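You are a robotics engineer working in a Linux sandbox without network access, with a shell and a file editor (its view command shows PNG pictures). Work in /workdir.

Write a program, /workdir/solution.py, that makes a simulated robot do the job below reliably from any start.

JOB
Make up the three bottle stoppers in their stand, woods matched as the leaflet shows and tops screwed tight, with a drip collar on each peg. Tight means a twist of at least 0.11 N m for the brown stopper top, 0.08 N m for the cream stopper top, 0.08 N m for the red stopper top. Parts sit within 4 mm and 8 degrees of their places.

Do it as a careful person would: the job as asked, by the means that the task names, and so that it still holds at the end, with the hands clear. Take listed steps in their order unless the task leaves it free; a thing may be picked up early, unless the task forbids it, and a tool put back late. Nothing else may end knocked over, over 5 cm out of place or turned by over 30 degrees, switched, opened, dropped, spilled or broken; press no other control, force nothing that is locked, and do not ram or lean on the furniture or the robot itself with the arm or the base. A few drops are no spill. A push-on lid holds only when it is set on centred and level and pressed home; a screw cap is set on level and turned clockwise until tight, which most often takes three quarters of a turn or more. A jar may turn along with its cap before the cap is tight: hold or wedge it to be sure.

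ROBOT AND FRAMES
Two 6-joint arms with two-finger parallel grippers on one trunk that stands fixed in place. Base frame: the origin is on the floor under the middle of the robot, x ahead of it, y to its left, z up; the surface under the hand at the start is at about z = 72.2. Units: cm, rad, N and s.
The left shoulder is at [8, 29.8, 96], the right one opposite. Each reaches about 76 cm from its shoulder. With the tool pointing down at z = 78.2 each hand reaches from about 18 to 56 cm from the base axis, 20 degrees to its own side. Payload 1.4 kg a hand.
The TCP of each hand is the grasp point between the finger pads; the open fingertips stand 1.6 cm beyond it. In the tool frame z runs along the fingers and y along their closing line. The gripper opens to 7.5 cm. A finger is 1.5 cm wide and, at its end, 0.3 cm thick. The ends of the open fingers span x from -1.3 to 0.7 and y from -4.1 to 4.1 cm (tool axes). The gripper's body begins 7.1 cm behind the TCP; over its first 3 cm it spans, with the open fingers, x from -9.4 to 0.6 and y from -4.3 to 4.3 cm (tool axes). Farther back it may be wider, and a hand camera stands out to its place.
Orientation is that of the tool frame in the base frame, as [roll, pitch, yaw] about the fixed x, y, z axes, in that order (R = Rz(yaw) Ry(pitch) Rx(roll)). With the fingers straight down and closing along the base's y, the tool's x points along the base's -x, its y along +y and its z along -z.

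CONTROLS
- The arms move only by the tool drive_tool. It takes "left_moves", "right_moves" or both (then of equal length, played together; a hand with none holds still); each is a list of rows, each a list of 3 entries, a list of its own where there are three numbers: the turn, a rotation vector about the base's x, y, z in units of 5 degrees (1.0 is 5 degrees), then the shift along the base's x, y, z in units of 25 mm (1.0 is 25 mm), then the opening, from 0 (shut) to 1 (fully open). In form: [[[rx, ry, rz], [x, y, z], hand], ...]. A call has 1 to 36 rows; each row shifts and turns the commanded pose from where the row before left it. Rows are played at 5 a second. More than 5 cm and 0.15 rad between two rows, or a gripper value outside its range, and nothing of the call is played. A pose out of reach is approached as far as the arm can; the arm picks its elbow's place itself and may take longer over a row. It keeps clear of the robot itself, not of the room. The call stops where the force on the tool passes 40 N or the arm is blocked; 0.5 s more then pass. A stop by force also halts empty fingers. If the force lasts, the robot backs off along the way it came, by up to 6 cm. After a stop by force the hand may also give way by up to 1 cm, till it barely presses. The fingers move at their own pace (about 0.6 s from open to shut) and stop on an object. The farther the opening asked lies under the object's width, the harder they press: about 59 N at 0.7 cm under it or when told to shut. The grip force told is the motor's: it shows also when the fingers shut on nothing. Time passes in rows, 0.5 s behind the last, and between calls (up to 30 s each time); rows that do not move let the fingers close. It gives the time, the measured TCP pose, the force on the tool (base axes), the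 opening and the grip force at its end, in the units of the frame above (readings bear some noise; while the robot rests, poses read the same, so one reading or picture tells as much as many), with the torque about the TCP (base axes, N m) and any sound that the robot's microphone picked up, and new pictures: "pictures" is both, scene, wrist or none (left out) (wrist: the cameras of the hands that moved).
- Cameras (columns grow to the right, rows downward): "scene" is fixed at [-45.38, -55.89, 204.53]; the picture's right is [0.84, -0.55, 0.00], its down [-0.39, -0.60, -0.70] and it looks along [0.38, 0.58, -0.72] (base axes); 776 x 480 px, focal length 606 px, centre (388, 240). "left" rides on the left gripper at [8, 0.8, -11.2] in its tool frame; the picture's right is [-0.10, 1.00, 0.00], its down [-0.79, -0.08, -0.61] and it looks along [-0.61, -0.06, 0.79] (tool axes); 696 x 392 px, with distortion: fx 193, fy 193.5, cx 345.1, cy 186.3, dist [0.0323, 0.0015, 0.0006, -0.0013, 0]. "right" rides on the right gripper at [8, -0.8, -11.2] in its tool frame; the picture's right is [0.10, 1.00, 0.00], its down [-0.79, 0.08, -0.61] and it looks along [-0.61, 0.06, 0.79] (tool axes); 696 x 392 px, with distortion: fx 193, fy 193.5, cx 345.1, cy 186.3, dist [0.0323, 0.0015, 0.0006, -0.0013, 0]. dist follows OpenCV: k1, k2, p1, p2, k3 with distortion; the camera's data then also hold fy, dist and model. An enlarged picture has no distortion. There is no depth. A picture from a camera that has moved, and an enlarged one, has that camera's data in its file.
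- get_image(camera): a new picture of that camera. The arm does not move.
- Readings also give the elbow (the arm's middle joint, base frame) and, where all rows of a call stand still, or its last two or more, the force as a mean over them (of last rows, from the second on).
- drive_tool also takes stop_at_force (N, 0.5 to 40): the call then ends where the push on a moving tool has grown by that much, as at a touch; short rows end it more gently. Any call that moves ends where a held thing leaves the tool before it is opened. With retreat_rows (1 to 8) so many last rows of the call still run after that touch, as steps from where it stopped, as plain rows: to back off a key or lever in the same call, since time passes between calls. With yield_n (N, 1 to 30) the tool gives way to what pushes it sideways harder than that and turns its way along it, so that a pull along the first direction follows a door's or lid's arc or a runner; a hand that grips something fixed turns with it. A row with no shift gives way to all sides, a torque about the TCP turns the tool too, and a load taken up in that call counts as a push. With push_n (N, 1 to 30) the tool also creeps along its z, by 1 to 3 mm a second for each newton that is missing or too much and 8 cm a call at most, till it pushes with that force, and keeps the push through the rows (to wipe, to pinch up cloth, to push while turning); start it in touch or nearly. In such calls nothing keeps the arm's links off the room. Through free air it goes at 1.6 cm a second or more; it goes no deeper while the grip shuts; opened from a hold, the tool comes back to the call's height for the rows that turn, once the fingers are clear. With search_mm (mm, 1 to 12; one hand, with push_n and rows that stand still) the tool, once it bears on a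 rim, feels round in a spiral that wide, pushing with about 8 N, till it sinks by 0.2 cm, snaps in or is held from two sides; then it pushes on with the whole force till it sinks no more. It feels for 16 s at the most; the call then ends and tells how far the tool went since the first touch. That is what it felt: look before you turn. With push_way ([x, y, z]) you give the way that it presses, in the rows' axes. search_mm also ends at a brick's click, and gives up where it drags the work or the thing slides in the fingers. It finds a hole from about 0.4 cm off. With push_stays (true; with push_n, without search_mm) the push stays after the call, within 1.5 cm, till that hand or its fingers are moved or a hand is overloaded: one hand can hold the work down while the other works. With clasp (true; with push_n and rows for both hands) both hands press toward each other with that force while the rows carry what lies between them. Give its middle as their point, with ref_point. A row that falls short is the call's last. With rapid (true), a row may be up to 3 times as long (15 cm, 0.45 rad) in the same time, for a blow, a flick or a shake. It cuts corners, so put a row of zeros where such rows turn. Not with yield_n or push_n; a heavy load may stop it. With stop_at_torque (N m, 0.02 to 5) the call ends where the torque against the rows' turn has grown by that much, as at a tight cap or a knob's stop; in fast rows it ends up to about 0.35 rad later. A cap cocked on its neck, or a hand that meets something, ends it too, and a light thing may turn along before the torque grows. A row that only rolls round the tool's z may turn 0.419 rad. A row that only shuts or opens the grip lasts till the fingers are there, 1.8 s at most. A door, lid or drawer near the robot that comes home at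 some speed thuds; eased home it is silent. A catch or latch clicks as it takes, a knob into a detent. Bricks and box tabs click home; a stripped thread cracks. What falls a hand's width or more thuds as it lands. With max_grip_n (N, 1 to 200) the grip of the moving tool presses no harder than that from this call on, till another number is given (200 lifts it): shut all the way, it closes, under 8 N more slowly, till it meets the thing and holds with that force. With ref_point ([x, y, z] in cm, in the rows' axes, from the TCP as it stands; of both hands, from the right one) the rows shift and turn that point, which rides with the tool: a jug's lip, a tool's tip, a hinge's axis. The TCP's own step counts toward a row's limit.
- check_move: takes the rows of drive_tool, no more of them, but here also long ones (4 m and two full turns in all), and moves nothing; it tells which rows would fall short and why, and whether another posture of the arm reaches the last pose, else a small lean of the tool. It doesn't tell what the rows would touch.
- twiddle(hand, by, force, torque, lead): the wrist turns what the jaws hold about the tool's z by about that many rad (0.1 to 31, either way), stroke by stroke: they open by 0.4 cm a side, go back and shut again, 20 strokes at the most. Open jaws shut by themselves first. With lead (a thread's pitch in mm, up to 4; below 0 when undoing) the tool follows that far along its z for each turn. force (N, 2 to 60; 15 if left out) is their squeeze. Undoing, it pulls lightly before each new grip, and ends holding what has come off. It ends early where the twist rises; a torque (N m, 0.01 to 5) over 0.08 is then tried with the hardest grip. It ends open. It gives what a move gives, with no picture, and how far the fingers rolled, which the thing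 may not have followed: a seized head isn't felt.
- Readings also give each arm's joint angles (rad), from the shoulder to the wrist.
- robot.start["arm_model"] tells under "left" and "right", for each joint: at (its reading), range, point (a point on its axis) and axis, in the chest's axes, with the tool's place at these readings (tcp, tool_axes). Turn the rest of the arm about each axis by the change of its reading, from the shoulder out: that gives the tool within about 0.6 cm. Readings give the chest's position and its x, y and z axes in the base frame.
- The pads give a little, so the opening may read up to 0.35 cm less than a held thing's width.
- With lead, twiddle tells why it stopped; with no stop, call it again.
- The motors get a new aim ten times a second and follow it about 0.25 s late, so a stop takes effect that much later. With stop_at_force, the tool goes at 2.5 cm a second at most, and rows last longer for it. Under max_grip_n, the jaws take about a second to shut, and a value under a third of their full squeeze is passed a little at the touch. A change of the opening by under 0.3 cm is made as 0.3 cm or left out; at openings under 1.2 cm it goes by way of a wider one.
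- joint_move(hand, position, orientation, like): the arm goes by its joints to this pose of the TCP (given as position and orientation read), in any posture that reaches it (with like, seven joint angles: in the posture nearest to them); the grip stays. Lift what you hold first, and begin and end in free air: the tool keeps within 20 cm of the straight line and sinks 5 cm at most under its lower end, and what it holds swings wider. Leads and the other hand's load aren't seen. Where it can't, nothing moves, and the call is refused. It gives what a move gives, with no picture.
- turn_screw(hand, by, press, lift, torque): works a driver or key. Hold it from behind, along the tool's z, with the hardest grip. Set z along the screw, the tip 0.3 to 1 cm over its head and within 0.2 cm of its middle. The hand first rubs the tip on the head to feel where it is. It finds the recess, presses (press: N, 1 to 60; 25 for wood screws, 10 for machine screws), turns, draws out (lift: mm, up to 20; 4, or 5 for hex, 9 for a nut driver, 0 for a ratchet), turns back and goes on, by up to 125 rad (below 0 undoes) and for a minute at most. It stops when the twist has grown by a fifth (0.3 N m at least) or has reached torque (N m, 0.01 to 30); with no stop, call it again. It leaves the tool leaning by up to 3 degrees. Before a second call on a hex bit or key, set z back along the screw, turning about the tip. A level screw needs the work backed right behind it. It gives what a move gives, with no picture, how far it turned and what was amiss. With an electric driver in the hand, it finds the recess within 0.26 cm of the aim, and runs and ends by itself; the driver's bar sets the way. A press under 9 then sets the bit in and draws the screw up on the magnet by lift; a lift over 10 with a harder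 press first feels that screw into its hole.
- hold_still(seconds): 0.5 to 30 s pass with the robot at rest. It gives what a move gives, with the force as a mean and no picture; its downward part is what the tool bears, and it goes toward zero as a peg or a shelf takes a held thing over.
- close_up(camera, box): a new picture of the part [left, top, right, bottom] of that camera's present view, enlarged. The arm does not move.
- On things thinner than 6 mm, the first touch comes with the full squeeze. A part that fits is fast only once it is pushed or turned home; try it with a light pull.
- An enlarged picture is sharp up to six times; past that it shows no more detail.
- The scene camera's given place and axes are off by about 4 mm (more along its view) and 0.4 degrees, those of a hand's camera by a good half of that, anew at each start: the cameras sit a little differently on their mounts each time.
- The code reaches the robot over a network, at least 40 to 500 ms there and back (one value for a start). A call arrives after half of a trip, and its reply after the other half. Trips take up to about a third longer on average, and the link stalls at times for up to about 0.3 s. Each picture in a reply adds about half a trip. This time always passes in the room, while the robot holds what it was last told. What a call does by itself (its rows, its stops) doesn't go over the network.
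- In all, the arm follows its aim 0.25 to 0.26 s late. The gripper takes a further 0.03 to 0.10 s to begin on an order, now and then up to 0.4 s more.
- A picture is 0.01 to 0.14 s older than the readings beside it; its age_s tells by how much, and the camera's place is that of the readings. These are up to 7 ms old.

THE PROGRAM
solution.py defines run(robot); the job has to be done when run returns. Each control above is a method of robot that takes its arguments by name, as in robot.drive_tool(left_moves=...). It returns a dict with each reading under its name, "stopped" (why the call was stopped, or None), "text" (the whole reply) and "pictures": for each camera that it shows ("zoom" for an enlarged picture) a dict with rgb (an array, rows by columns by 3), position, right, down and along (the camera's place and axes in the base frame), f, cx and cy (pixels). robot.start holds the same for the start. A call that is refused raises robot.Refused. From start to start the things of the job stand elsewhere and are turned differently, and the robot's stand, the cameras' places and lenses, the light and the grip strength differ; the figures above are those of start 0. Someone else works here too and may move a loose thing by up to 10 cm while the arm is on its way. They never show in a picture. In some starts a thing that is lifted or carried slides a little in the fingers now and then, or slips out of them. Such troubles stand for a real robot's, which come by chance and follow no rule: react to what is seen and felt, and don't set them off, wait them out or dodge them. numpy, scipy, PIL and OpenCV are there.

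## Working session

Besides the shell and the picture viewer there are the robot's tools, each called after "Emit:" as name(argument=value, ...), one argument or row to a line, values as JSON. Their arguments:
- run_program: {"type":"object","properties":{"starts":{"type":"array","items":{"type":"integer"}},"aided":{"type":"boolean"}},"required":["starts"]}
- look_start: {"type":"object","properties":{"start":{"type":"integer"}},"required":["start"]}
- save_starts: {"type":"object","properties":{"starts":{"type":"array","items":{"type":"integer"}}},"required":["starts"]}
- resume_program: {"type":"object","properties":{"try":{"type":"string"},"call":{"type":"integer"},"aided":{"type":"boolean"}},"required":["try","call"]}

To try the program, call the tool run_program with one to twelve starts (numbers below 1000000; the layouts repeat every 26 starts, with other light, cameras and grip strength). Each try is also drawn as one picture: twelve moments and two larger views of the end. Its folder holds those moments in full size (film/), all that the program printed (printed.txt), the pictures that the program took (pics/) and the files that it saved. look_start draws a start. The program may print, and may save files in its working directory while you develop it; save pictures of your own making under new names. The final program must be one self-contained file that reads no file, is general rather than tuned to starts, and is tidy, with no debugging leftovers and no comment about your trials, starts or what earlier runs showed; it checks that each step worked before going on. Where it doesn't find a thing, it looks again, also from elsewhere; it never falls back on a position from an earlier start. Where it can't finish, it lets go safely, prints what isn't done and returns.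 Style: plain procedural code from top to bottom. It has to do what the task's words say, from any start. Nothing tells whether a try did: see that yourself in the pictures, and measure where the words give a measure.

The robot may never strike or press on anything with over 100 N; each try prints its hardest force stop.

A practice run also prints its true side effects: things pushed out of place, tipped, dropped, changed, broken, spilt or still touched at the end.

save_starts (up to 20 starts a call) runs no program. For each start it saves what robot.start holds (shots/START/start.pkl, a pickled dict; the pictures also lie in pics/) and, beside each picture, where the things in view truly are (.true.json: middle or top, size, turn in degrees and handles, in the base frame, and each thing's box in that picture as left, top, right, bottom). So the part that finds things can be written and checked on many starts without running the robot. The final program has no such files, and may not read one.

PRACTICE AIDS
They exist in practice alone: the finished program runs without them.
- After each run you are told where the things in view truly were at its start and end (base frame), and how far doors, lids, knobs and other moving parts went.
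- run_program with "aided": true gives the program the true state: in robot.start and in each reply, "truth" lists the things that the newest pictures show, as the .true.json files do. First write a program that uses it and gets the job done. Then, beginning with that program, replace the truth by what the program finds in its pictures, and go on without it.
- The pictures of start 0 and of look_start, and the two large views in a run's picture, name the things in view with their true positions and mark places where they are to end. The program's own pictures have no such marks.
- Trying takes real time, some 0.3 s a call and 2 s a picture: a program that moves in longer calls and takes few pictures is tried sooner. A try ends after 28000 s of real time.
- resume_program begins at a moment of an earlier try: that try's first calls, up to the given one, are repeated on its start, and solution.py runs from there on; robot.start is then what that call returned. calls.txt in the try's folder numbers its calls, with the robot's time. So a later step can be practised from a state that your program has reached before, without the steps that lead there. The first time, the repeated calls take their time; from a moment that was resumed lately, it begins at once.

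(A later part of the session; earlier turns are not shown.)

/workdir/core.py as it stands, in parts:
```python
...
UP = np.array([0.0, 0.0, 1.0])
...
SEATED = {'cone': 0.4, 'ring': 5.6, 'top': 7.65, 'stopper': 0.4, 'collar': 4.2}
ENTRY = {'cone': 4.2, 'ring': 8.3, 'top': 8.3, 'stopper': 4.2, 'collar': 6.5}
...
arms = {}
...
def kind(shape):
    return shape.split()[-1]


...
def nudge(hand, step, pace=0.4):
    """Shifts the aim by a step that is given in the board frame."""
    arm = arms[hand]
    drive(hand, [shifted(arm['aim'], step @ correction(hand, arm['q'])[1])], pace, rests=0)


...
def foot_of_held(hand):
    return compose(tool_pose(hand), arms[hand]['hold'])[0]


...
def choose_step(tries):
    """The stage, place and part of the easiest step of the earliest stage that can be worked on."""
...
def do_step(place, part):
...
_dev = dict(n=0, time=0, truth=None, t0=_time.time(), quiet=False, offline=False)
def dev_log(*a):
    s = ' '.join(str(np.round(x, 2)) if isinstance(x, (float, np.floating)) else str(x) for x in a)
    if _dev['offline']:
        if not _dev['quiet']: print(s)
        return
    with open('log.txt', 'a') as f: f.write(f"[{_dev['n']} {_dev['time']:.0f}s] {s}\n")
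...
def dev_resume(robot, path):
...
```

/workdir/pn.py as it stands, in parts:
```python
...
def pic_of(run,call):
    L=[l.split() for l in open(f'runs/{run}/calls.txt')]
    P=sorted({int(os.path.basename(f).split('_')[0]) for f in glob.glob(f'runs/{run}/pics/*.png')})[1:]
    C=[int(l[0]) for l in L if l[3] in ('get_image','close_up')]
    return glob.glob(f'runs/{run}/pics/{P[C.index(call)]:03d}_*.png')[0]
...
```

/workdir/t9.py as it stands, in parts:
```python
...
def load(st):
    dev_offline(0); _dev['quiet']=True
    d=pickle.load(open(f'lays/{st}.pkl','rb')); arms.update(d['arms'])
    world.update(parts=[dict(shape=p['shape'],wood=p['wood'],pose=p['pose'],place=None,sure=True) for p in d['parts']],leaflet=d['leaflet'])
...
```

```bash
cd /workdir && cat src/a_base.py
```

```text
"""Makes up three bottle stoppers in their stand and puts a drip collar on each peg.

Lengths are in cm. Unless said otherwise, places are in the board frame: its origin is the middle of the
parts board's top face, x points away from the robot, y to its left and z up. The hand cameras tie each
arm to that frame: every picture of the board, rack and stand refines a model of the arm's errors.
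"""
import itertools
import math

import cv2
import numpy as np
from scipy.spatial.transform import Rotation

UP = np.array([0.0, 0.0, 1.0])
SIDE = {'left': 1.0, 'right': -1.0}
OTHER = {'left': 'right', 'right': 'left'}

# The robot's joint ranges. The elbow stays short of straight, where the reckoned force is not to be trusted.
JOINT_LOW = np.array([-2.58, -1.53, 0.48, -1.535, 0.035, -2.059])
JOINT_HIGH = np.array([3.01, 2.05, 3.05, 1.535, 3.106, 2.059])
WRIST_TO_TCP = np.array([4.4, 0.0, 16.63])
POINTING_DOWN = np.diag([-1.0, 1.0, -1.0])
FULL_OPENING = 7.5
FULL_GRIP = 59
# In the base frame: the beam that bears the arms, and how thick a shoulder is.
BEAM = (np.array([-30.0, -43.0, 0.0]), np.array([16.0, 43.0, 85.5]))
SHOULDER_RADIUS = 5.5

# The furniture of the job.
BOARD_HEIGHT = 73.4
TABLE = -1.2
BOARD = (np.array([-16.0, -40.0, TABLE]), np.array([16.0, 40.0, 0.0]))
RACK = (np.array([-8.8, 20.7, 0.0]), np.array([8.8, 24.3, 4.0]))
STAND = (np.array([-4.0, -13.5, 0.0]), np.array([4.0, 13.5, 4.2]))
STAND_HOME = np.array([6.0, 0.0, 0.0])
LEAFLET = (np.array([-0.2, -21.3, -0.6]), np.array([14.0, 21.3, 30.2]))
LEAFLET_LEAN = math.radians(29.4)
HOLES = {'left': 5.8, 'middle': 0.0, 'right': -5.8}
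PEGS = {'left': 11.0, 'right': -11.0}

# The leaflet's woods for each hole: the ring's, then the top's.
WOODS = {'left': ('cream', 'brown'), 'middle': ('red', 'cream'), 'right': ('brown', 'red')}
KIT = ([('cone', 'steel')] * 3 + [('ring', ring) for ring, _ in WOODS.values()]
       + [(top + ' top', top) for _, top in WOODS.values()] + [('collar', 'red')] * 2)

# The parts are solids of revolution: rows of radius and height, from the end that goes down.
BORE = [(0, 1.5), (0.4, 1.5), (0.4, 0)]
PROFILES = {
    'cone': [(0, 0), (0.23, 0), (0.95, 3.0), (1.0, 3.8), (1.24, 3.8), (1.24, 5.2), (0.39, 5.2), (0.39, 7.75),
             (0.3, 7.9), (0, 7.9)],
    'ring': [(0.44, 0), (1.58, 0), (1.58, 1.6), (0.44, 1.6)],
    'collar': [(1.62, 0), (2.38, 0), (2.38, 2.0), (1.62, 2.0)],
    'red top': BORE + [(1.29, 0), (1.33, 0.35), (1.52, 0.7), (1.65, 1.4), (1.7, 2.1), (1.69, 2.8), (1.56, 3.4),
                       (1.39, 3.7), (0, 3.7)],
    'brown top': BORE + [(1.29, 0), (1.28, 0.3), (1.13, 0.7), (1.17, 1.1), (1.39, 1.5), (1.7, 2.1), (1.79, 2.75),
                         (1.67, 3.35), (1.32, 3.9), (0.71, 4.29), (0, 4.4)],
    'cream top': BORE + [(1.3, 0), (1.555, 0.55), (1.69, 1.3), (1.7, 2.1), (1.58, 2.9), (1.345, 3.7), (1.01, 4.35),
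                         (0.58, 4.78), (0, 4.9)],
    'peg': [(0, 0), (1.5, 0), (1.5, 2.15), (1.3, 2.4), (0, 2.4)]}
# A stopper is a cone, a ring and a top in one; its top stands higher while it is loose.
TOP_HEIGHTS = {f'{state} {wood} stopper': (wood + ' top', height)
               for _, wood in WOODS.values() for state, height in (('loose', 7.2), ('tight', 6.8))}
PROFILES.update({shape: PROFILES['cone'][:6] + [(1.58, 5.2), (1.58, height)]
                 + [(r, z + height) for r, z in PROFILES[top][len(BORE):]]
                 for shape, (top, height) in TOP_HEIGHTS.items()})
CONE_BANDS = (1.9, 2.0, 2.4, 2.5, 2.9, 3.0)

# For each kind of part: how high its foot is on its seat, and how high where it first meets the hole, stud or peg.
SEATED = {'cone': 0.4, 'ring': 5.6, 'top': 7.65, 'stopper': 0.4, 'collar': 4.2}
ENTRY = {'cone': 4.2, 'ring': 8.3, 'top': 8.3, 'stopper': 4.2, 'collar': 6.5}

world = {}
arms = {}


class Trouble(Exception):
    """A step did not work out; the caller looks again and tries anew."""


# ---------------------------------------------------------------- geometry

def unit(v):
    return v / (np.linalg.norm(v, axis=-1, keepdims=True) + 1e-12)


def rotation(vector):
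    """The matrix of a rotation vector, or the matrices of rows of them."""
    vector = np.array(vector, float)
    return cv2.Rodrigues(vector)[0] if vector.ndim == 1 else Rotation.from_rotvec(vector).as_matrix()


def rotation_vector(matrix):
    skew = np.array([matrix[2, 1] - matrix[1, 2], matrix[0, 2] - matrix[2, 0], matrix[1, 0] - matrix[0, 1]])
    if np.trace(matrix) < -0.99:
        return cv2.Rodrigues(np.array(matrix))[0].ravel()
    return unit(skew) * math.atan2(np.linalg.norm(skew), np.trace(matrix) - 1)


def about_axis(axis, angle):
    """The matrix (or matrices) of a turn about the x (0), y (1) or z (2) axis."""
    a, b = (axis + 1) % 3, (axis + 2) % 3
    matrix = np.zeros(np.shape(angle) + (3, 3))
    matrix[..., axis, axis] = 1
    matrix[..., a, a] = matrix[..., b, b] = np.cos(angle)
    matrix[..., b, a] = np.sin(angle)
    matrix[..., a, b] = -matrix[..., b, a]
    return matrix


def about_x(angle):
    return about_axis(0, angle)


def about_y(angle):
    return about_axis(1, angle)


def about_z(angle):
    return about_axis(2, angle)


def tool_axes(heading, lean):
    """Tool axes with a level closing line; the fingers lean from straight down toward the heading (degrees)."""
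    return about_z(np.radians(heading)) @ about_y(-np.radians(lean)) @ POINTING_DOWN


def direction(heading, tilt):
    """The unit vector that is tilted from straight up toward the heading (degrees)."""
    return about_z(np.radians(heading)) @ about_y(np.radians(tilt)) @ UP


def angle_between(a, b):
    return math.degrees(math.atan2(np.linalg.norm(np.cross(a, b)), np.dot(a, b)))


def swing(a, b):
    """The shortest rotation that takes direction a to direction b."""
    pivot = np.cross(a, b)
    if np.linalg.norm(pivot) < 1e-6:
        pivot = np.cross(a, [0.3, 0.9, 0.1])
    return rotation(unit(pivot) * math.radians(angle_between(a, b)))


def compose(a, b):
    """Pose b, given in frame a. A pose is a pair of a position and a matrix of axes, or of stacks of them."""
    return a[0] + (a[1] @ b[0][..., None])[..., 0], a[1] @ b[1]


def inverse(a):
    back = np.swapaxes(a[1], -1, -2)
    return -(back @ a[0][..., None])[..., 0], back


def shifted(pose, step):
    return pose[0] + step, pose[1]


def turned(pose, point, matrix):
    return point + matrix @ (pose[0] - point), matrix @ pose[1]


def difference(a, b):
    """The shift and the rotation vector that lead from pose a to pose b."""
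    return np.r_[b[0] - a[0], rotation_vector(b[1] @ a[1].T)]


def nudged(pose, change):
    return pose[0] + change[:3], rotation(change[3:6]) @ pose[1]


def pose_doubt(shifts, turns, axes=np.eye(3)):
    """The covariance of a pose whose spreads are given along the axes, for each of them or for all alike."""
    both = np.kron(np.eye(2), axes)
    return both @ np.diag(np.r_[np.ones(3) * shifts, np.ones(3) * turns] ** 2) @ both.T


def box_distance(points, box):
    out = np.maximum(box[0] - points, points - box[1])
    return np.linalg.norm(np.maximum(out, 0), axis=-1) + np.minimum(out.max(-1), 0)


def in_stand_axes(points):
    return (points - world['stand'][0]) @ world['stand'][1]


def surface_height(points, margin=0.0):
    """The height of the table, the board, the rack or the stand under each point."""
    height = np.full(points.shape[:-1], TABLE)
    for places, (low, high) in ((points, BOARD), (points, RACK), (in_stand_axes(points), STAND)):
        height[((places[..., :2] > low[:2] + margin) & (places[..., :2] < high[:2] - margin)).all(-1)] = high[2]
    return height


def furniture_distance(points):
    return np.min([points[..., 2] - TABLE, box_distance(points, BOARD), box_distance(points, RACK),
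                   box_distance(in_stand_axes(points), STAND)], 0)


def on_stand(y, z):
    return compose(world['stand'], (np.array([0.0, y, z]), np.eye(3)))


def kind(shape):
    return shape.split()[-1]


def seat_pose(shape, place):
    """The pose of a part at the left, middle or right place for its kind."""
    return on_stand((PEGS if shape == 'collar' else HOLES)[place], SEATED[kind(shape)])


def among(part, parts):
    return any(part is other for other in parts)


def stack_at(place):
    """The parts that sit at a hole, from the bottom up."""
    stack = [part for part in world['parts'] if part['place'] == place and part['shape'] != 'collar']
    return sorted(stack, key=lambda part: SEATED[kind(part['shape'])])


# ---------------------------------------------------------------- the arms' kinematics and errors

def link_frames(hand, q, errors=None):
    """The frames from the arm's foot to its TCP; errors holds a small shift and turn ahead of each joint."""
    side, q = SIDE[hand], q.T
    links = [(about_z(-side * q[0]), (2, 0, 0)), (about_y(q[1]), (0, 0, 26.4)),
             (about_y(q[2] - math.pi / 2), (24.5, 0, 6)), (about_y(q[3] - math.pi / 2), (0, 0, -7.4)),
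             (about_x(side * (q[4] - math.pi / 2)), (0, 0, 0)), (about_z(side * q[5]) @ POINTING_DOWN, WRIST_TO_TCP)]
    position, axes = np.array([6, 30 * side, 96.0]), np.eye(3)
    frames = []
    for i, (turn, offset) in enumerate(links):
        if errors is not None:
            position, axes = position + axes @ errors[i, :3], axes @ rotation(errors[i, 3:])
        frames.append((position, axes))
        axes = axes @ turn
        position = position + axes @ offset
    return frames + [(position, axes)]


def solve_joints(hand, pose):
    """The joint angles for a pose (or many) as the motors read it; not numbers beyond the arm's length."""
    side = SIDE[hand]
    x, y, z = np.moveaxis(pose[0] - pose[1] @ WRIST_TO_TCP - (6, 30 * side, 96.0), -1, 0)
    swivel = np.arctan2(y, x)
    m = np.moveaxis(about_z(-swivel) @ pose[1] @ POINTING_DOWN, (-2, -1), (0, 1))
    pitch, yaw, roll = np.arctan2(m[0, 2], m[2, 2]), np.arcsin(np.clip(-m[1, 2], -1, 1)), np.arctan2(m[1, 0], m[1, 1])
    out, high = np.hypot(x, y) - 2 + 7.4 * np.sin(pitch), z + 7.4 * np.cos(pitch)
    forearm = math.hypot(24.5, 6)
    bend = (out ** 2 + high ** 2 - 26.4 ** 2 - forearm ** 2) / (2 * 26.4 * forearm)
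    bend = np.arccos(np.where(np.abs(bend) <= 1, bend, np.nan))
    upper = np.arctan2(out, high) - np.arctan2(forearm * np.sin(bend), 26.4 + forearm * np.cos(bend))
    elbow = bend + math.atan2(6, 24.5)
    return np.stack([-side * swivel, upper, elbow, pitch + math.pi - upper - elbow,
                     side * yaw + math.pi / 2, side * roll], -1)


def joint_room(q):
    """How far the joints are from their ends. A nearly straight elbow gains little reach, so its room counts half."""
    return np.nan_to_num(np.minimum((q - JOINT_LOW) * (1, 1, 0.5, 1, 1, 1), JOINT_HIGH - q).min(-1), nan=-1.0)


def correction(hand, q):
    """The pose that takes what the motors read at these angles to the true place in the board frame."""
    return compose(link_frames(hand, q, arms[hand]['errors'])[-1], inverse(link_frames(hand, q)[-1]))


def shoulder(hand):
    return np.array([6, 30 * SIDE[hand], 96.0]) + arms[hand]['errors'][0, :3]


def in_base_frame(hand, points):
    return (points - shoulder(hand)) @ rotation(arms[hand]['errors'][0, 3:]) + (6, 30 * SIDE[hand], 96.0)


def body_distance(points):
    """How far points are from the robot's beam and shoulders."""
    points = in_base_frame('left', points)
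    x, y, z = np.moveaxis(points, -1, 0)
    to_shoulder = np.hypot(np.hypot(x - 6, np.abs(y) - 30), np.maximum(z - 96, 0)) - SHOULDER_RADIUS
    return np.minimum(box_distance(points, BEAM), to_shoulder)


def rough_joints(hand, pose):
    """The joint angles that bring the TCP about to a true pose (or many), heeding the chief errors only."""
    errors = arms[hand]['errors']
    q = solve_joints(hand, (in_base_frame(hand, pose[0]), rotation(-errors[0, 3:]) @ pose[1]))
    return q - (0, errors[1, 4], errors[2, 4], errors[3, 4], SIDE[hand] * errors[4, 3], SIDE[hand] * errors[5, 5])


def reach(hand, pose):
    """The joint angles and the reading that bring the TCP truly to a pose."""
    q = rough_joints(hand, pose)
    for _ in range(3):
        reading = compose(inverse(correction(hand, q if np.isfinite(q).all() else arms[hand]['q'])), pose)
        q = solve_joints(hand, reading)
    return q, reading


def tool_pose(hand):
    return compose(correction(hand, arms[hand]['q']), arms[hand]['reading'])


def expected_eye(hand, q, given):
    """The true pose of a hand camera whose given pose was read at q, and how it depends on the errors."""
    errors = arms[hand]['errors']
    frames = link_frames(hand, q, errors)
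    position, axes = compose(frames[-1], compose(inverse(link_frames(hand, q)[-1]), given))
    tool = frames[-1][1]
    position, axes = position + tool @ errors[6, :3], rotation(tool @ errors[6, 3:]) @ axes
    slopes = np.zeros((6, 7, 6))
    for i, (origin, frame) in enumerate(frames[:-1] + [(position, tool)]):
        slopes[:3, i, :3] = frame if i else np.eye(3)
        slopes[:3, i, 3:] = np.cross(frame.T, position - origin).T
        slopes[3:, i, 3:] = frame
    return (position, axes), slopes.reshape(6, 42)


def calibrate(hand):
    """Fits the arm's errors to the camera poses that were measured so far; later ones count for more."""
    arm = arms[hand]
    spread = np.tile([0.12, 0.12, 0.12, 0.008, 0.008, 0.008], (7, 1))
    spread[0] = arm['foot_spread']
    spread[3, 4], spread[4, 3], spread[5, 5], spread[5, 2] = 0.06, 0.04, 0.07, 0.4
    spread[6] = *arm['mount_spread'], 0.005, 0.005, 0.005
    mean = np.zeros((7, 6))
    mean[0] = arm['foot']
    mean[6, :3] = arm['mount']
    for _ in range(3 if len(arm['sightings']) < 8 else 1):
        matrix = np.diag(spread.ravel() ** -2.0)
        vector = matrix @ (mean - arm['errors']).ravel()
        for age, (q, given, seen, information) in enumerate(arm['sightings'][::-1]):
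            eye, slopes = expected_eye(hand, q, given)
            noise = pose_doubt(0.03, 0.0012) * (1 + age / 6)
            weight = np.linalg.inv(np.linalg.inv(information) + noise)
            miss = difference(eye, seen)
            weight /= 1 + (miss @ weight @ miss) / 40 * (len(arm['sightings']) >= 8)
            matrix += slopes.T @ weight @ slopes
            vector += slopes.T @ weight @ miss
        arm['doubt'] = np.linalg.inv(matrix)
        arm['errors'] = arm['errors'] + (arm['doubt'] @ vector).reshape(7, 6)


# ---------------------------------------------------------------- talking to the robot

def take_readings(reply):
    for hand, arm in arms.items():
        if hand + '_position' in reply:
            roll, pitch, yaw = reply[hand + '_orientation']
            arm['reading'] = np.array(reply[hand + '_position'], float), about_z(yaw) @ about_y(pitch) @ about_x(roll)
            arm['q'] = np.delete(np.array(reply[hand + '_joint angles'], float), 2)
            arm['width'] = reply[hand + '_width']


def call(control, **arguments):
    try:
        reply = getattr(world['robot'], control)(**arguments)
    except world['robot'].Refused as refusal:
        raise Trouble(f'{control} was refused: {refusal}') from refusal
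    take_readings(reply)
    dev_call(control, arguments, reply)  #dev
    return reply


def begin(robot):
    world.clear()
    world.update(robot=robot, stand=(STAND_HOME, np.eye(3)), leaflet=None, surveys=0, failed=[], grasp=None,
                 parts=[dict(shape=shape, wood=wood, pose=None, place=None, sure=True) for shape, wood in KIT])
    for hand in SIDE:
        arms[hand] = dict(errors=np.zeros((7, 6)), sightings=[], mount=np.zeros(3), mount_spread=np.full(3, 0.25),
                          foot=np.array([-47, 0, -BOARD_HEIGHT, 0, 0, 0]), opening=FULL_OPENING, held=None,
                          foot_spread=np.array([20, 20, 0.7, 0.008, 0.008, 0.1]))
        calibrate(hand)
    take_readings(robot.start)
    for arm in arms.values():
        arm['aim'] = arm['reading']


def drive(hand, readings, pace=1.0, rests=1, **options):
    """Drives the aim through poses given as readings; tells the reply of the last call."""
    arm = arms[hand]
    share = float(np.clip(arm['opening'] / FULL_OPENING, 0, 1))
    stops = [arm['aim']] + list(readings)
    legs = [difference(a, b) for a, b in zip(stops, stops[1:])]
    lengths = [max(np.linalg.norm(leg[:3]) / 3.8, np.linalg.norm(leg[3:]) / 0.14, 1e-6) for leg in legs]
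    marks = np.cumsum([0] + lengths) / pace
    aims = stops[:1]
    for mark in np.linspace(0, marks[-1], math.ceil(marks[-1]) + 1)[1:]:
        i = min(np.searchsorted(marks, mark), len(legs)) - 1
        aims.append(nudged(stops[i], legs[i] * (mark - marks[i]) / (marks[i + 1] - marks[i])))
    steps = [difference(a, b) for a, b in zip(aims, aims[1:])] + [np.zeros(6)] * rests
    rows = [[(s[3:] / math.radians(5)).tolist(), (s[:3] / 2.5).tolist(), share] for s in steps]
    for first in range(0, len(rows), 36):
        reply = call('drive_tool', pictures='none', **{hand + '_moves': rows[first:first + 36]}, **options)
        if reply['stopped']:
            arm['aim'] = arm['reading']
            raise Trouble(f"the {hand} arm was stopped: {reply['stopped']}")
    arm['aim'] = aims[-1]
    return reply
```

```bash
cd /workdir && export OMP_NUM_THREADS=1 && cat pn.py mont.py && ls runs/040_start65 | grep '^z0[012]' | head -20 && python - <<'E'
import pn
for c in (119,123,128,142,154,158):
    try: print(c, pn.pic_of('040_start65', c))
    except Exception as e: print(c, e)
E
grep -n "home\|STAND" runs/040_start6[135]/log.txt | cut -c1-120 | head -80
```

```text
# pn.py RUN CALL... : picture files of these calls
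import sys,glob,os
def pic_of(run,call):
    L=[l.split() for l in open(f'runs/{run}/calls.txt')]
    P=sorted({int(os.path.basename(f).split('_')[0]) for f in glob.glob(f'runs/{run}/pics/*.png')})[1:]
    C=[int(l[0]) for l in L if l[3] in ('get_image','close_up')]
    return glob.glob(f'runs/{run}/pics/{P[C.index(call)]:03d}_*.png')[0]
if __name__=='__main__':
    for c in sys.argv[2:]: print(pic_of(sys.argv[1],int(c)))
import sys,cv2,glob,numpy as np
# mont.py dir cols scale names...
d=sys.argv[1]; cols=int(sys.argv[2]); sc=float(sys.argv[3])
ims=[]
for n in sys.argv[4:]:
    for f in sorted(glob.glob(f'{d}/{n}*.[pj][np]g')):
        im=cv2.resize(cv2.imread(f),(int(696*sc),int(392*sc)),interpolation=cv2.INTER_AREA); cv2.putText(im,f.split('/')[-1][:-4],(3,12),0,0.45,(255,0,255)); ims.append(im)
while len(ims)%cols: ims.append(ims[0]*0)
cv2.imwrite('/workdir/v/m.png',np.vstack([np.hstack(ims[i:i+cols]) for i in range(0,len(ims),cols)]))
z0112_confirm.jpg
z0120_hold.jpg
z0124_hold.jpg
z0125_entry.jpg
z0129_hold.jpg
z0130_entry.jpg
z0143_seated.jpg
z0147_confirm.jpg
z0155_hold.jpg
z0159_hold.jpg
z0160_entry.jpg
z0164_hold.jpg
z0165_entry.jpg
z0175_seated.jpg
z0179_confirm.jpg
z0187_hold.jpg
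z0191_hold.jpg
z0192_entry.jpg
z0196_hold.jpg
z0197_entry.jpg
119 runs/040_start65/pics/140_left.png
123 runs/040_start65/pics/144_left.png
128 runs/040_start65/pics/150_left.png
142 runs/040_start65/pics/165_left.png
154 runs/040_start65/pics/178_left.png
158 runs/040_start65/pics/183_left.png
runs/040_start61/log.txt:73:[133 164s]   home [-0.03 -0.08 -3.6 ] 0.2
runs/040_start61/log.txt:74:[134 165s]   home [ 0.09  0.01 -3.61] 0.19
runs/040_start61/log.txt:75:[135 166s]   home [ 0.05 -0.05 -3.64] 0.16
runs/040_start61/log.txt:77:[141 172s] STAND [ 6.45 -0.41  0.  ] 0.69 0.74 111 []
runs/040_start61/log.txt:107:[168 200s]   home [ 0.02  0.03 -3.62] 0.18
runs/040_start61/log.txt:108:[169 201s]   home [ 0.07 -0.06 -3.78] 0.02
runs/040_start61/log.txt:134:[200 235s]   home [-0.01 -0.07 -3.81] -0.01
runs/040_start61/log.txt:163:[231 268s]   home [ 0.05 -0.08 -2.62] 0.08
runs/040_start61/log.txt:192:[264 302s]   home [-0.   -0.05 -2.34] 0.36
runs/040_start61/log.txt:193:[265 303s]   home [ 0.09 -0.05 -2.73] -0.03
runs/040_start61/log.txt:219:[296 333s]   home [ 0.07 -0.02 -2.72] -0.02
runs/040_start61/log.txt:310:[450 560s]   home [-0.06 -0.02 -3.84] -0.04
runs/040_start61/log.txt:383:[581 743s]   home [ 0.04 -0.04 -3.86] -0.06
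runs/040_start61/log.txt:444:[703 923s]   home [ 0.06  0.1  -3.5 ] 0.3
runs/040_start61/log.txt:445:[704 924s]   home [ 0.07 -0.   -3.85] -0.05
runs/040_start61/log.txt:475:[736 962s]   home [-0.02  0.01 -2.32] -0.02
runs/040_start61/log.txt:502:[768 1002s]   home [ 0.04 -0.11 -2.22] 0.08
runs/040_start63/log.txt:73:[133 186s]   home [-0.05  0.02 -3.31] 0.49
runs/040_start63/log.txt:74:[134 188s]   home [-0.08  0.02 -3.42] 0.38
runs/040_start63/log.txt:75:[135 188s]   home [-0.07 -0.03 -3.49] 0.31
runs/040_start63/log.txt:106:[168 230s]   home [-0.04 -0.13 -3.78] 0.02
runs/040_start63/log.txt:132:[199 266s]   home [ 0.04 -0.07 -3.75] 0.05
runs/040_start63/log.txt:150:[219 292s] STAND [ 6.29 -0.12 -0.  ] 1.16 0.8 99 []
runs/040_start63/log.txt:163:[230 303s]   home [ 0.07  0.03 -2.45] 0.25
runs/040_start63/log.txt:164:[231 304s]   home [ 0.12 -0.03 -2.74] -0.04
runs/040_start63/log.txt:192:[262 339s]   home [-0.03 -0.02 -2.7 ] -0.0
runs/040_start63/log.txt:219:[294 376s]   home [-0.09 -0.03 -2.67] 0.03
runs/040_start63/log.txt:300:[436 612s]   home [-0.09 -0.03 -3.63] 0.17
runs/040_start63/log.txt:301:[437 613s]   home [-0.08 -0.04 -3.85] -0.05
runs/040_start63/log.txt:388:[580 843s]   home [ 0.02 -0.04 -3.82] -0.02
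runs/040_start63/log.txt:459:[709 1039s]   home [ 0.07  0.04 -3.91] -0.11
runs/040_start63/log.txt:489:[740 1076s]   home [-0.03 -0.02 -2.32] -0.02
runs/040_start63/log.txt:516:[772 1122s]   home [ 0.02 -0.03 -2.37] -0.07
runs/040_start65/log.txt:73:[134 179s]   home [-0.06  0.04 -3.46] 0.34
runs/040_start65/log.txt:74:[135 180s]   home [-0.08 -0.   -3.46] 0.34
runs/040_start65/log.txt:75:[136 180s]   home [ 0.07 -0.13 -3.49] 0.31
runs/040_start65/log.txt:77:[142 187s] STAND [ 6.6  -0.22 -0.  ] 1.56 0.77 163 []
runs/040_start65/log.txt:107:[169 217s]   home [-0.07 -0.07 -3.61] 0.19
runs/040_start65/log.txt:108:[170 218s]   home [-0.05 -0.03 -3.67] 0.13
runs/040_start65/log.txt:134:[201 253s]   home [ 0.02 -0.02 -3.63] 0.17
runs/040_start65/log.txt:135:[202 254s]   home [ 0.02 -0.07 -3.62] 0.18
runs/040_start65/log.txt:136:[203 254s]   home [ 0.01 -0.06 -3.68] 0.12
runs/040_start65/log.txt:165:[234 289s]   home [-0.02  0.06 -2.72] -0.02
runs/040_start65/log.txt:211:[301 364s]   home [-0.06 -0.07 -2.69] 0.01
runs/040_start65/log.txt:237:[334 403s]   home [-0.09  0.03 -2.67] 0.03
runs/040_start65/log.txt:312:[462 599s]   home [-0.11  0.02 -3.79] 0.01
runs/040_start65/log.txt:388:[604 824s]   home [-0.05 -0.   -3.82] -0.02
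runs/040_start65/log.txt:448:[726 1011s]   home [ 0.07  0.03 -3.65] 0.15
runs/040_start65/log.txt:492:[779 1077s]   home [ 0.    0.07 -2.37] -0.07
runs/040_start65/log.txt:520:[811 1115s]   home [ 0.06  0.02 -2.34] -0.04
```

```bash
cd /workdir && cat exp17.py exp16.py; ls runs/040_start65/s0*.pkl runs/040_start63/s0*.pkl runs/040_start61/s0*.pkl | head -50; cat src/e_looking.py
```

```text
_take = take_flange
def run(robot):
    global take_flange
    dev_resume(robot, sorted(__import__('glob').glob('/workdir/runs/035_start12/s0260*'))[0])
    count = [0]
    def sabotage(turner, grasp, angle, force):
        out = _take(turner, grasp, angle, force)
        count[0] += 1
        if count[0] == 2:
            h = OTHER[turner]
            grip(h, 4.5); move(h, compose(tool_pose(h), (-1.8 * UP, np.eye(3)))); move(h, shifted(tool_pose(h), -1.0 * grasp[1][:, 2] * -1)); grip(h, 0)
            raise Trouble('sabotage')
        return out
    take_flange = sabotage
    DEEP[2] = 0.7
    global screw_on
    def screw_on(hand, place, tool):
        start_thread(hand, insert(hand, place, tool))
        regrip(hand, compose(tool_pose(hand), arms[hand]['hold']))
        drive(hand, [reach(hand, shifted(tool_pose(hand), HOVER * UP))[1]], 0.25, rests=0)
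        assert cone_came_along(hand, place)
    part = [p for p in world['parts'] if p['shape'] == 'brown top'][0]
    do_step('left', part)

def run(robot):
    dev_resume(robot, '/workdir/runs/033_start3/s0174_trouble.pkl')
    world['surveys'] = 1
    free_hands()
    hand = 'left'
    parts = [part for part in world['parts'] if not part['sure']]
    spots = [middle(part['shape'], part['pose']) for part in parts]
    views = inspect(hand, spots)
    for p in parts: p['pose'] = None
    recognise(views, spots)
runs/040_start61/s0107_found.pkl
runs/040_start61/s0142_steel_cone.pkl
runs/040_start61/s0174_steel_cone.pkl
runs/040_start61/s0205_steel_cone.pkl
runs/040_start61/s0236_brown_ring.pkl
runs/040_start61/s0270_red_ring.pkl
runs/040_start61/s0301_cream_ring.pkl
runs/040_start61/s0323_trouble.pkl
runs/040_start61/s0337_found.pkl
runs/040_start61/s0455_cream_top.pkl
runs/040_start61/s0586_red_top.pkl
runs/040_start61/s0709_brown_top.pkl
runs/040_start61/s0741_red_collar.pkl
runs/040_start61/s0773_red_collar.pkl
runs/040_start61/s0802_found.pkl
runs/040_start63/s0107_found.pkl
runs/040_start63/s0142_steel_cone.pkl
runs/040_start63/s0173_steel_cone.pkl
runs/040_start63/s0204_steel_cone.pkl
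runs/040_start63/s0236_brown_ring.pkl
runs/040_start63/s0267_red_ring.pkl
runs/040_start63/s0299_cream_ring.pkl
runs/040_start63/s0442_brown_top.pkl
runs/040_start63/s0585_cream_top.pkl
runs/040_start63/s0714_red_top.pkl
runs/040_start63/s0745_red_collar.pkl
runs/040_start63/s0777_red_collar.pkl
runs/040_start63/s0808_found.pkl
runs/040_start65/s0108_found.pkl
runs/040_start65/s0143_steel_cone.pkl
runs/040_start65/s0175_steel_cone.pkl
runs/040_start65/s0208_steel_cone.pkl
runs/040_start65/s0239_brown_ring.pkl
runs/040_start65/s0243_trouble.pkl
runs/040_start65/s0256_missing.pkl
runs/040_start65/s0274_found.pkl
runs/040_start65/s0306_cream_ring.pkl
runs/040_start65/s0339_red_ring.pkl
runs/040_start65/s0467_brown_top.pkl
runs/040_start65/s0609_cream_top.pkl
runs/040_start65/s0731_red_top.pkl
runs/040_start65/s0784_red_collar.pkl
runs/040_start65/s0816_red_collar.pkl
runs/040_start65/s0854_found.pkl
# ---------------------------------------------------------------- looking round

# Poses for the left arm, mirrored for the right: x, y, z, heading and lean; all but ROUND in the base frame.
PARKED = (22, 48, 97, 35, 0)
FIRST_LOOKS = [(33, 17, 97, -15, 8), (30, 8, 97, -30, 5), (36, 26, 97, -25, 15), (28, 22, 101, 10, 10),
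               (36, 6, 99, -50, 15)]
ROUND = [(-12, 28, 19, -5, -8), (-3, 35, 18, -35, 0), (4, 27, 18, -10, 5), (3, 16, 18, 35, 10), (4, 5, 19, -25, 10),
         (-7, 6, 20, -70, 0), (-9, 18, 20, 55, 0)]


def mirrored(hand, x, y, z, heading, lean):
    return np.array([x, y * SIDE[hand], z], float), tool_axes(heading * SIDE[hand], lean)


def swing_to(hand, q):
    """Goes straight by the joints, high above everything."""
    drive(hand, list(zip(*link_frames(hand, joint_path(arms[hand]['q'], q)[1:])[-1])))


def park(hand):
    q = solve_joints(hand, mirrored(hand, *PARKED))
    if np.abs(q - arms[hand]['q']).max() > 0.1:
        (travel_to_joints if arms[hand]['sightings'] else swing_to)(hand, q)


def things_in_view():
    return known_things() + [(arm['held']['shape'], compose(tool_pose(hand), arm['hold']))
                             for hand, arm in arms.items() if arm['held'] is not None]


def carried(place, stand):
    """Where a thing at this pose gets to when the stand is moved."""
    on_it = (np.abs(in_stand_axes(place[0])) < (1, 12, 9)).all()
    return compose(stand, compose(inverse(world['stand']), place)) if on_it else place


def stand_outline(pose, view):
    """The points and tangents of the edges that the stand and its pegs would show at a pose."""
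    origin = view['eye'][0]
    things = [(shape, carried(place, pose)) for shape, place in things_in_view()]
    edges = visible_edges(view, placed_edges(STAND_EDGES, pose))[:, :6]
    edges = edges[~hidden_by(things, edges[:, :3], origin)]
    for peg in things[:len(PEGS)]:
        points, tangents, shown = outline(*peg, origin)
        shown &= in_sight(view, points) & ~hidden_by(things[len(PEGS):], points, origin)
        edges = np.vstack([edges, np.c_[points, tangents][shown][::2]])
    return edges[:, :3], edges[:, 3:]


def search_stand(view, spread):
    """The pose within a spread of x, y and turn in which the stand lays its edges on the strongest gradients."""
    points, tangents = stand_outline(world['stand'], view)
    ends = in_stand_axes(np.array([points, points + 0.02 * tangents]))[:, None]
    tensors = gradients(view, 1.5)

    def poses(trials):
        return compose(world['stand'], (trials * (1, 1, 0), about_z(trials[..., 2])))

    def score(trials):
        places, axes = poses(trials)
        pixels, ahead = project(view, places[:, None] + ends @ np.swapaxes(axes, 1, 2))
        normals = unit(ahead - pixels)[..., ::-1] * (1, -1)
        across = np.sqrt(np.abs(gradient_across(sample(tensors, pixels), normals)))
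        met = across / (across + 7) * in_frame(view, pixels)
        return met.mean(1) - 0.01 * np.linalg.norm(trials * (1, 1, 10), axis=1)

    return poses(search_on_table(score, np.zeros(3), np.array(spread))[0])


def stand_shift(view, pose):
    """How far the stand's edges in the picture are from their old places, on average, if it stands at a pose."""
    shown = stand_outline(pose, view)[0]
    return np.linalg.norm(in_stand_axes(shown) - (shown - pose[0]) @ pose[1], axis=1).mean()


def follow_stand(view):
    """The stand is loose: where the picture shows it off its place on the board, it is found anew, with all in it."""
    old = world['stand']
    if len(stand_outline(old, view)[0]) < 45 or np.linalg.norm(view['eye'][0] - old[0]) > 32:
        return
    doubt = pose_doubt((0.2, 0.2, 0.08), (0.003, 0.003, 0.02))
    for spread in (None, (2, 2, 0.15), (11, 11, 0.4)):
        start = search_stand(view, spread) if spread else old
        pose, share, count = fit_edges(stand_outline, start, [view], doubt, (0.4, 0.3, 0.2, 0.15, 0.15))
        dev_log('  follow', spread, share, count, difference(old, pose) * [1, 1, 1, 57, 57, 57]) if spread or share < 0.55 else None  #dev
        if share > 0.55 and count >= 40:
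            break
    else:
        return
    if stand_shift(view, pose) < 0.45:
        return
    by_board = dict(view)
    track(by_board, BOARD_EDGES, (8, 5, 3, 2), view['eye'], pose_doubt(0.3, 0.012))
    dev_log('  by board', stand_shift(view, pose), stand_shift(by_board, compose(by_board['eye'], compose(inverse(view['eye']), pose))))  #dev
    if stand_shift(by_board, compose(by_board['eye'], compose(inverse(view['eye']), pose))) < 0.45:
        return
    new = pose[0] * (1, 1, 0), about_z(math.atan2(pose[1][1, 0], pose[1][0, 0]))
    dev_log('STAND', new[0], math.degrees(math.atan2(new[1][1, 0], new[1][0, 0])), share, count, dev_stand())  #dev
    for part in world['parts']:
        if part['pose'] is not None:
            part['pose'] = carried(part['pose'], new)
    world['stand'] = new


def look(hand):
    view = photograph(hand)
    if len(arms[hand]['sightings']) > len(ROUND):
        follow_stand(view)
    view['sighted'] = sight(view)
    return view


def find_board(hand):
    for place in FIRST_LOOKS:
        swing_to(hand, solve_joints(hand, mirrored(hand, *place)))
        view = look(hand)
        if view['sighted']:
            return view
    raise Trouble('the parts board was not found')


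def look_round(hand):
    """Wide pictures of the hand's half of the board, from other places in each survey."""
    park(OTHER[hand])
    views = [] if arms[hand]['sightings'] else [find_board(hand)]
    for x, y, z, heading, lean in ROUND + math.sin(2 * world['surveys']) * np.array([2, 4, 0, 25, 0]):
        poses = [mirrored(hand, x, y, z, heading, lean + more) for more in range(0, 50, 5)]
        for pose in [pose for pose in poses if joint_room(reach(hand, pose)[0]) > 0.08
                     and gaps(pose, hand_balls(hand, FULL_OPENING))[1] > 0.5][:1]:
            travel(hand, pose)
            views.append(look(hand))
    arms[hand]['sample view'] = views[-1]
    return views


def viewpoints(hand):
    """Reachable poses clear of everything, each with the view that the camera would have."""
    x, y, heading, lean = np.array(list(itertools.product(range(-18, 15, 8), range(-6, 45, 8), range(-90, 91, 30),
                                                          (-12, 8, 28)))).T
    poses = np.c_[x, y * SIDE[hand], np.full(len(x), 16.0)], tool_axes(heading, lean)
    q = rough_joints(hand, poses)
    usable = (joint_room(q) > 0.12) & (np.minimum(*gaps(poses, hand_balls(hand, FULL_OPENING))) > 4)
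    model = arms[hand]['sample view']
    mount = compose(inverse(model['tool']), model['eye'])
    return [(pose, angles, dict(model, eye=compose(pose, mount)))
            for pose, angles in zip(zip(poses[0][usable], poses[1][usable]), q[usable])]


def inspect(hand, spots, times=3, closely=True):
    """Pictures of each spot from several sides."""
    if not spots:
        return []
    park(OTHER[hand])
    spots = np.array(spots)
    corners = spots[:, None] + np.array([[2.5, 0, 0], [-2.5, 0, 0], [0, 2.5, 0], [0, -2.5, 0], [0, 0, 4]])
    choices = viewpoints(hand)
    backs = np.array([view['eye'][0] for _, _, view in choices])[:, None] - spots
    far, backs = np.linalg.norm(backs, axis=2), unit(backs)
    worth = np.array([(in_picture(view, corners).all(1) & in_sight(view, spots + 0.5 * UP)) for _, _, view in choices])
    worth = worth * np.minimum(1, 28 / far) * (0.4 + 0.6 * backs[..., 2]) * (far < 45)
    seen, views = np.zeros(len(spots)), []
    for _ in range(3 * times):
        gains = worth * (seen < times)
        ways = np.array([np.abs(q - arms[hand]['q']).max() for _, q, _ in choices])
        best = (gains.sum(1) / (1 + 0.15 * ways)).argmax()
        if gains[best].max() < 0.15:
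            break
        travel(hand, choices[best][0])
        views.append(look(hand))
        wide, zooms = views[-1], []
        for i in np.nonzero(gains[best] > 0.15)[0]:
            if closely and not any(in_picture(zoom, corners[i]).all() for zoom in zooms):
                zooms.append(close_up(wide, spots[i] + UP, 5.0))
            seen[i] += 1
            worth[:, i] *= np.minimum(1, np.linalg.norm(backs[:, i] - backs[best, i], axis=1) / 0.55)
        views += zooms
    return views


def nearer_hand(point):
    return min(SIDE, key=lambda hand: np.linalg.norm((shoulder(hand) - point)[:2]))


def take_stock(hand, views):
    """Looks closer at what the wide pictures show, beginning with this hand, till the lost parts are found."""
    visited = []
    for _ in range(5):
        if not lost_parts():
            break
        spots = busy_spots([view for view in views if not view['enlarged']], known_things())
        fresh = [all(np.linalg.norm(spot - other) > 1.5 for other in visited) for spot in spots]
        recognise(views, [spot for spot, new in zip(spots[:len(lost_parts()) + 1], fresh) if not new])
        spots = list(itertools.compress(spots, fresh))[:len(lost_parts()) + 2]
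        visited += spots
        for looker in (hand, OTHER[hand]):
            mine = [spot for spot in spots if nearer_hand(spot) == looker]
            if mine and lost_parts():
                views = views + inspect(looker, mine)
                recognise(views, mine)
                hand = looker


def survey():
    """Ties both arms to the board and finds the leaflet and the parts."""
    views = []
    for hand in SIDE:
        first = not arms[hand]['sightings']
        if first and arms[OTHER[hand]]['sightings']:
            arms[hand].update(foot=arms[OTHER[hand]]['errors'][0],
                              foot_spread=np.array([1.5, 1.5, 0.7, 0.008, 0.008, 0.02]))
            calibrate(hand)
        own = look_round(hand)
        if first:
            measure_mount(hand, own)
        views += own
    world['surveys'] += 1
    find_leaflet(views)
    take_stock('right', views)
```

```bash
cd /workdir && export OMP_NUM_THREADS=1 && cat > exp18.py <<'E'
_call = call
def call(control, **arguments):
    if control == 'drive_tool' and _dev.get('watch'):
        arguments['pictures'] = 'scene'
    reply = _call(control, **arguments)
    if control == 'drive_tool' and _dev.get('watch'):
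        h = 'left' if 'left_moves' in arguments else 'right'
        T = reply['truth']
        st = [t for t in T if t['name'].endswith('stand')]
        cones = [t for t in T if t['name'].endswith('cone') and st and np.linalg.norm(np.array(t['centre'][:2]) - st[0]['centre'][:2]) < 8]
        dev_log('    W', 'tcp', arms[h]['reading'][0], 'lead', (arms[h]['aim'][0] - arms[h]['reading'][0]), 'F', reply[h + '_ft_force'], [(t['centre'], t['yaw']) for t in st], [(t['centre'], t['tilt']) for t in cones])
    return reply
_insert = insert
def insert(*a):
    _dev['watch'] = True
    return _insert(*a)
def run(robot):
    import glob
    for run_ in ('040_start65', '040_start63', '040_start61'):
        path = glob.glob(f'/workdir/runs/{run_}/s010*_found.pkl')[0]
        d = _pickle.load(open(path, 'rb'))
        if all(np.abs(d['arms'][h]['reading'][0] - robot.start[h + '_position']).max() < 0.05 for h in ('left', 'right')):
            break
    dev_resume(robot, path)
    stage, place, part = choose_step([])
    do_step(place, part)
E
python build.py exp18.py && sed -n 106,110p runs/040_start65/calls.txt
```

```text
DUPLICATE call
DUPLICATE insert
DUPLICATE run
106 138.7 s hold_still
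107 138.9 s get_image
108 139.3 s close_up
109 153.9 s drive_tool
110 155.1 s hold_still
```

Emit:
resume_program(
  try="040_start65",
  call=108,
  aided=true,
)

```text
start 65: the program ran to its end; ended at 176 s after 31 calls; force stops 0; side effects: none; picture: runs/041_start65/film.png
truly, at the start (base frame, cm): steel stopper cone middle [41.6, 23.4, 77.3], turned -37.0 degrees; cream spacer ring middle [46.5, 39.2, 74.2], turned -34.0 degrees; steel stopper cone middle [63.3, 39.4, 77.3], turned 112.0 degrees; red spacer ring middle [45.3, 31.9, 74.2], turned -161.0 degrees; steel stopper cone middle [62.4, 30.9, 77.3], turned 127.0 degrees; brown spacer ring middle [36.3, 28.6, 74.2], turned 106.0 degrees; wide drip collar middle [41.9, -1.7, 74.4], turned -120.0 degrees; wide drip collar middle [57.0, -30.9, 74.4], turned -156.0 degrees; brown stopper top middle [37.5, -31.9, 75.1], turned -164.0 degrees; cream stopper top middle [37.8, -23.3, 75.1], turned 76.0 degrees; red stopper top middle [42.0, -15.1, 75.2], turned -74.0 degrees
truly, at the end (base frame, cm): steel stopper cone middle [41.6, 23.4, 77.3], turned -37.0 degrees; cream spacer ring middle [46.5, 39.2, 74.2], turned -34.0 degrees; steel stopper cone middle [63.3, 39.4, 77.3], turned 112.0 degrees; red spacer ring middle [45.3, 31.9, 74.2], turned -161.0 degrees; steel stopper cone middle [53.5, -1.8, 77.7], turned 126.0 degrees; brown spacer ring middle [36.3, 28.6, 74.2], turned 106.0 degrees; wide drip collar middle [41.9, -1.7, 74.4], turned -121.0 degrees; wide drip collar middle [57.0, -30.9, 74.4], turned -156.0 degrees; brown stopper top middle [37.5, -31.9, 75.1], turned -164.0 degrees; cream stopper top middle [37.8, -23.3, 75.1], turned 76.0 degrees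; red stopper top middle [42.0, -15.1, 75.2], turned -74.0 degrees; walnut stopper stand middle [53.5, 4.0, 76.7], turned -90.0 degrees; stopper parts board middle [47.5, 4.0, 74.8], turned -90.0 degrees; stopper set leaflet middle [83.3, 10.1, 85.5], turned -78.0 degrees
```

```bash
cd /workdir && cut -c1-250 runs/041_start65/log.txt | tail -40
```

```text
[108 0s]    option steel cone left left 0.39
[108 0s]    option steel cone left left 0.47
[108 0s]    option steel cone middle left 2.12
[108 0s]    option steel cone middle left 0.39
[108 0s]    option steel cone middle left 0.47
[108 0s]    option steel cone right right 2.17
[108 0s]    option steel cone right left 0.47
[108 0s]    option steel cone right left 0.47
[108 0s] PLAN steel cone left 0.47 h-16 l35 opening 3.91 stations 0
[111 146s] sight left True 0.31 170 0.87 [ 0.12 -0.15  0.03  0.11  0.23  0.01] 2.9
[112 146s] confirm steel cone [np.float64(0.61)] 134 moved [-0.09  0.16  0.08] err [-0.09  0.14  0.21] tilt 0.4/0
[114 150s]   steer 0.9 [-0.08  0.08 -2.09] -> [ 0.1   0.18 -0.04]
[115 150s]   steer 0.1 [ 0.1   0.18 -0.84] -> [0.08 0.04 0.05]
[116 152s] gripped 2.4 of 2.41 waist [-0.11  0.05  1.03]
[119 155s] sight left True 0.29 182 0.89 [ 0.08 -0.16 -0.08  0.05  0.27 -0.14] 3.37
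[120 155s] hold steel cone 0.53 138 slid [ 0.04  0.03 -0.07] [-1.03  0.94  0.73] err [-0.02  0.1   0.18] tilt 2.2/1 ray [ 0.76 -0.26 -0.6 ]
[120 155s] seating 0.64 h-16 l36 detour 20.0
[121 159s]     W tcp [52.69 -1.46 84.4 ] lead [ 9.28 32.7  -0.58] F [0.1, -1.1, -0.5] [([53.5, 4.0, 76.7], -90.0)] [([53.3, -1.9, 83.1], 1)]
[123 160s] sight left True 0.3 158 0.85 [ 0.06 -0.13 -0.05  0.36  0.08 -0.24] 3.32
[124 160s] hold steel cone 0.58 138 slid [ 0.03 -0.02 -0.  ] [ 0.02  0.29 -0.02] err [0.02 0.14 0.1 ] tilt 0.9/1 ray [ 0.77 -0.27 -0.58]
[124 160s]   stand 0.77 184 [ 0.05  0.04 -0.03 -0.16 -0.09  0.12]
[125 160s]   entry 0.56 85 [0.04 0.03 0.03] nominal [0.1  0.08 0.02]
[126 162s]     W tcp [52.92 -1.42 84.05] lead [ 0.05 -0.14  0.61] F [1.8, -0.5, -0.1] [([53.5, 4.0, 76.7], -90.0)] [([53.4, -1.9, 82.8], 1)]
[128 164s] sight left True 0.29 156 0.85 [-0.04 -0.12  0.    0.21  0.1  -0.21] 2.15
[129 164s] hold steel cone 0.56 138 slid [-0.03  0.    0.01] [ 0.08 -0.13 -0.06] err [0.06 0.1  0.03] tilt 0.2/1 ray [ 0.78 -0.28 -0.57]
[129 164s]   stand 0.77 175 [ 0.08  0.06 -0.03 -0.16 -0.05  0.  ]
[130 164s]   entry 0.57 86 [0.06 0.03 0.03] nominal [0.14 0.11 0.01]
[131 166s]     W tcp [52.99 -1.29 83.73] lead [ 0.35 -0.21  0.59] F [-6.4, 3.3, -0.3] [([53.5, 4.0, 76.7], -90.0)] [([53.5, -1.8, 82.5], 1)]
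[131 166s]   steer 0.9 [ 0.09  0.17 -0.36] -> [ 0.    0.04 -0.07]
[132 167s]     W tcp [53.04 -1.36 83.47] lead [ 0.36 -0.02  0.48] F [-0.1, -0.4, 0.1] [([53.5, 4.0, 76.7], -90.0)] [([53.6, -1.9, 82.2], 2)]
[132 167s]   steer 0.5 [ 0.    0.04 -0.47] -> [-0.06  0.12 -0.21]
[132 167s] peck 0 from [-0.   -0.07  0.71]
[133 169s]     W tcp [53.07 -1.38 81.64] lead [0.31 0.01 1.84] F [0.9, -1.0, 0.7] [([53.5, 4.0, 76.7], -90.0)] [([53.6, -1.9, 80.4], 2)]
[133 169s]    at [ 0.04 -0.08 -1.13]
[134 170s]     W tcp [52.98 -1.33 79.09] lead [ 0.3  -0.13  2.49] F [-4.7, 3.0, 3.8] [([53.5, 4.0, 76.7], -90.0)] [([53.5, -1.8, 77.9], 1)]
[134 170s]   home [-0.12 -0.04 -3.69] 0.11
[135 172s]     W tcp [53.18 -1.52 79.19] lead [ 0.2   0.15 -0.51] F [-0.9, 1.0, 1.8] [([53.5, 4.0, 76.7], -90.0)] [([53.5, -1.8, 77.7], 0)]
[136 173s]     W tcp [53.32 -1.35 83.79] lead [ 0.06 -0.02 -5.11] F [3.7, -2.2, -1.2] [([53.5, 4.0, 76.7], -90.0)] [([53.5, -1.8, 77.7], 0)]
[138 175s] sight left True 0.28 147 0.8 [-0.01 -0.07  0.02  0.16  0.09 -0.07] 0.81
[139 175s] SEATED? steel cone right [np.float64(0.52), np.float64(0.53), np.float64(0.26), np.float64(0.17), np.float64(0.16)] 76 [0.1  0.05 0.02] 0.4 err [0.   0.   0.05] tilt 0.0/0
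```

```bash
cd /workdir && export OMP_NUM_THREADS=1 && cat exp18.py > exp19.py && cat >> exp19.py <<'E'
def press_home(hand, entry):
    shape, pushed = arms[hand]['held']['shape'], 0.0
    for _ in range(3):
        left = foot_of_held(hand)[2] - entry[2] + ENTRY[kind(shape)] - SEATED[kind(shape)]
        dev_log('  home', foot_of_held(hand) - entry, left)  #dev
        pushed += 0.64
        nudge(hand, -0.64 * UP, 0.2)
    if pushed > 1:
        nudge(hand, pushed * UP, 0.2)
E
python build.py exp19.py
```

```text
DUPLICATE call
DUPLICATE insert
DUPLICATE press_home
DUPLICATE run
```

Emit:
resume_program(
  try="040_start65",
  call=108,
  aided=true,
)

```text
start 65: the program ran to its end; ended at 179 s after 35 calls; force stops 0; side effects: none; picture: runs/042_start65/film.png
truly, at the start (base frame, cm): steel stopper cone middle [41.6, 23.4, 77.3], turned -37.0 degrees; cream spacer ring middle [46.5, 39.2, 74.2], turned -34.0 degrees; steel stopper cone middle [63.3, 39.4, 77.3], turned 112.0 degrees; red spacer ring middle [45.3, 31.9, 74.2], turned -161.0 degrees; steel stopper cone middle [62.4, 30.9, 77.3], turned 127.0 degrees; brown spacer ring middle [36.3, 28.6, 74.2], turned 106.0 degrees; wide drip collar middle [41.9, -1.7, 74.4], turned -120.0 degrees; wide drip collar middle [57.0, -30.9, 74.4], turned -156.0 degrees; brown stopper top middle [37.5, -31.9, 75.1], turned -164.0 degrees; cream stopper top middle [37.8, -23.3, 75.1], turned 76.0 degrees; red stopper top middle [42.0, -15.1, 75.2], turned -74.0 degrees
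truly, at the end (base frame, cm): steel stopper cone middle [41.6, 23.4, 77.3], turned -37.0 degrees; cream spacer ring middle [46.5, 39.2, 74.2], turned -34.0 degrees; steel stopper cone middle [63.3, 39.4, 77.3], turned 112.0 degrees; red spacer ring middle [45.3, 31.9, 74.2], turned -161.0 degrees; steel stopper cone middle [54.4, -2.2, 77.7], turned 127.0 degrees; brown spacer ring middle [36.3, 28.6, 74.2], turned 106.0 degrees; wide drip collar middle [41.9, -1.7, 74.4], turned -120.0 degrees; wide drip collar middle [57.0, -30.9, 74.4], turned -156.0 degrees; brown stopper top middle [37.5, -31.9, 75.1], turned -164.0 degrees; cream stopper top middle [37.8, -23.3, 75.1], turned 76.0 degrees; red stopper top middle [42.0, -15.1, 75.2], turned -74.0 degrees; walnut stopper stand middle [54.2, 3.7, 76.7], turned -88.0 degrees; stopper parts board middle [47.5, 4.0, 74.8], turned -90.0 degrees; stopper set leaflet middle [83.3, 10.1, 85.5], turned -78.0 degrees
```

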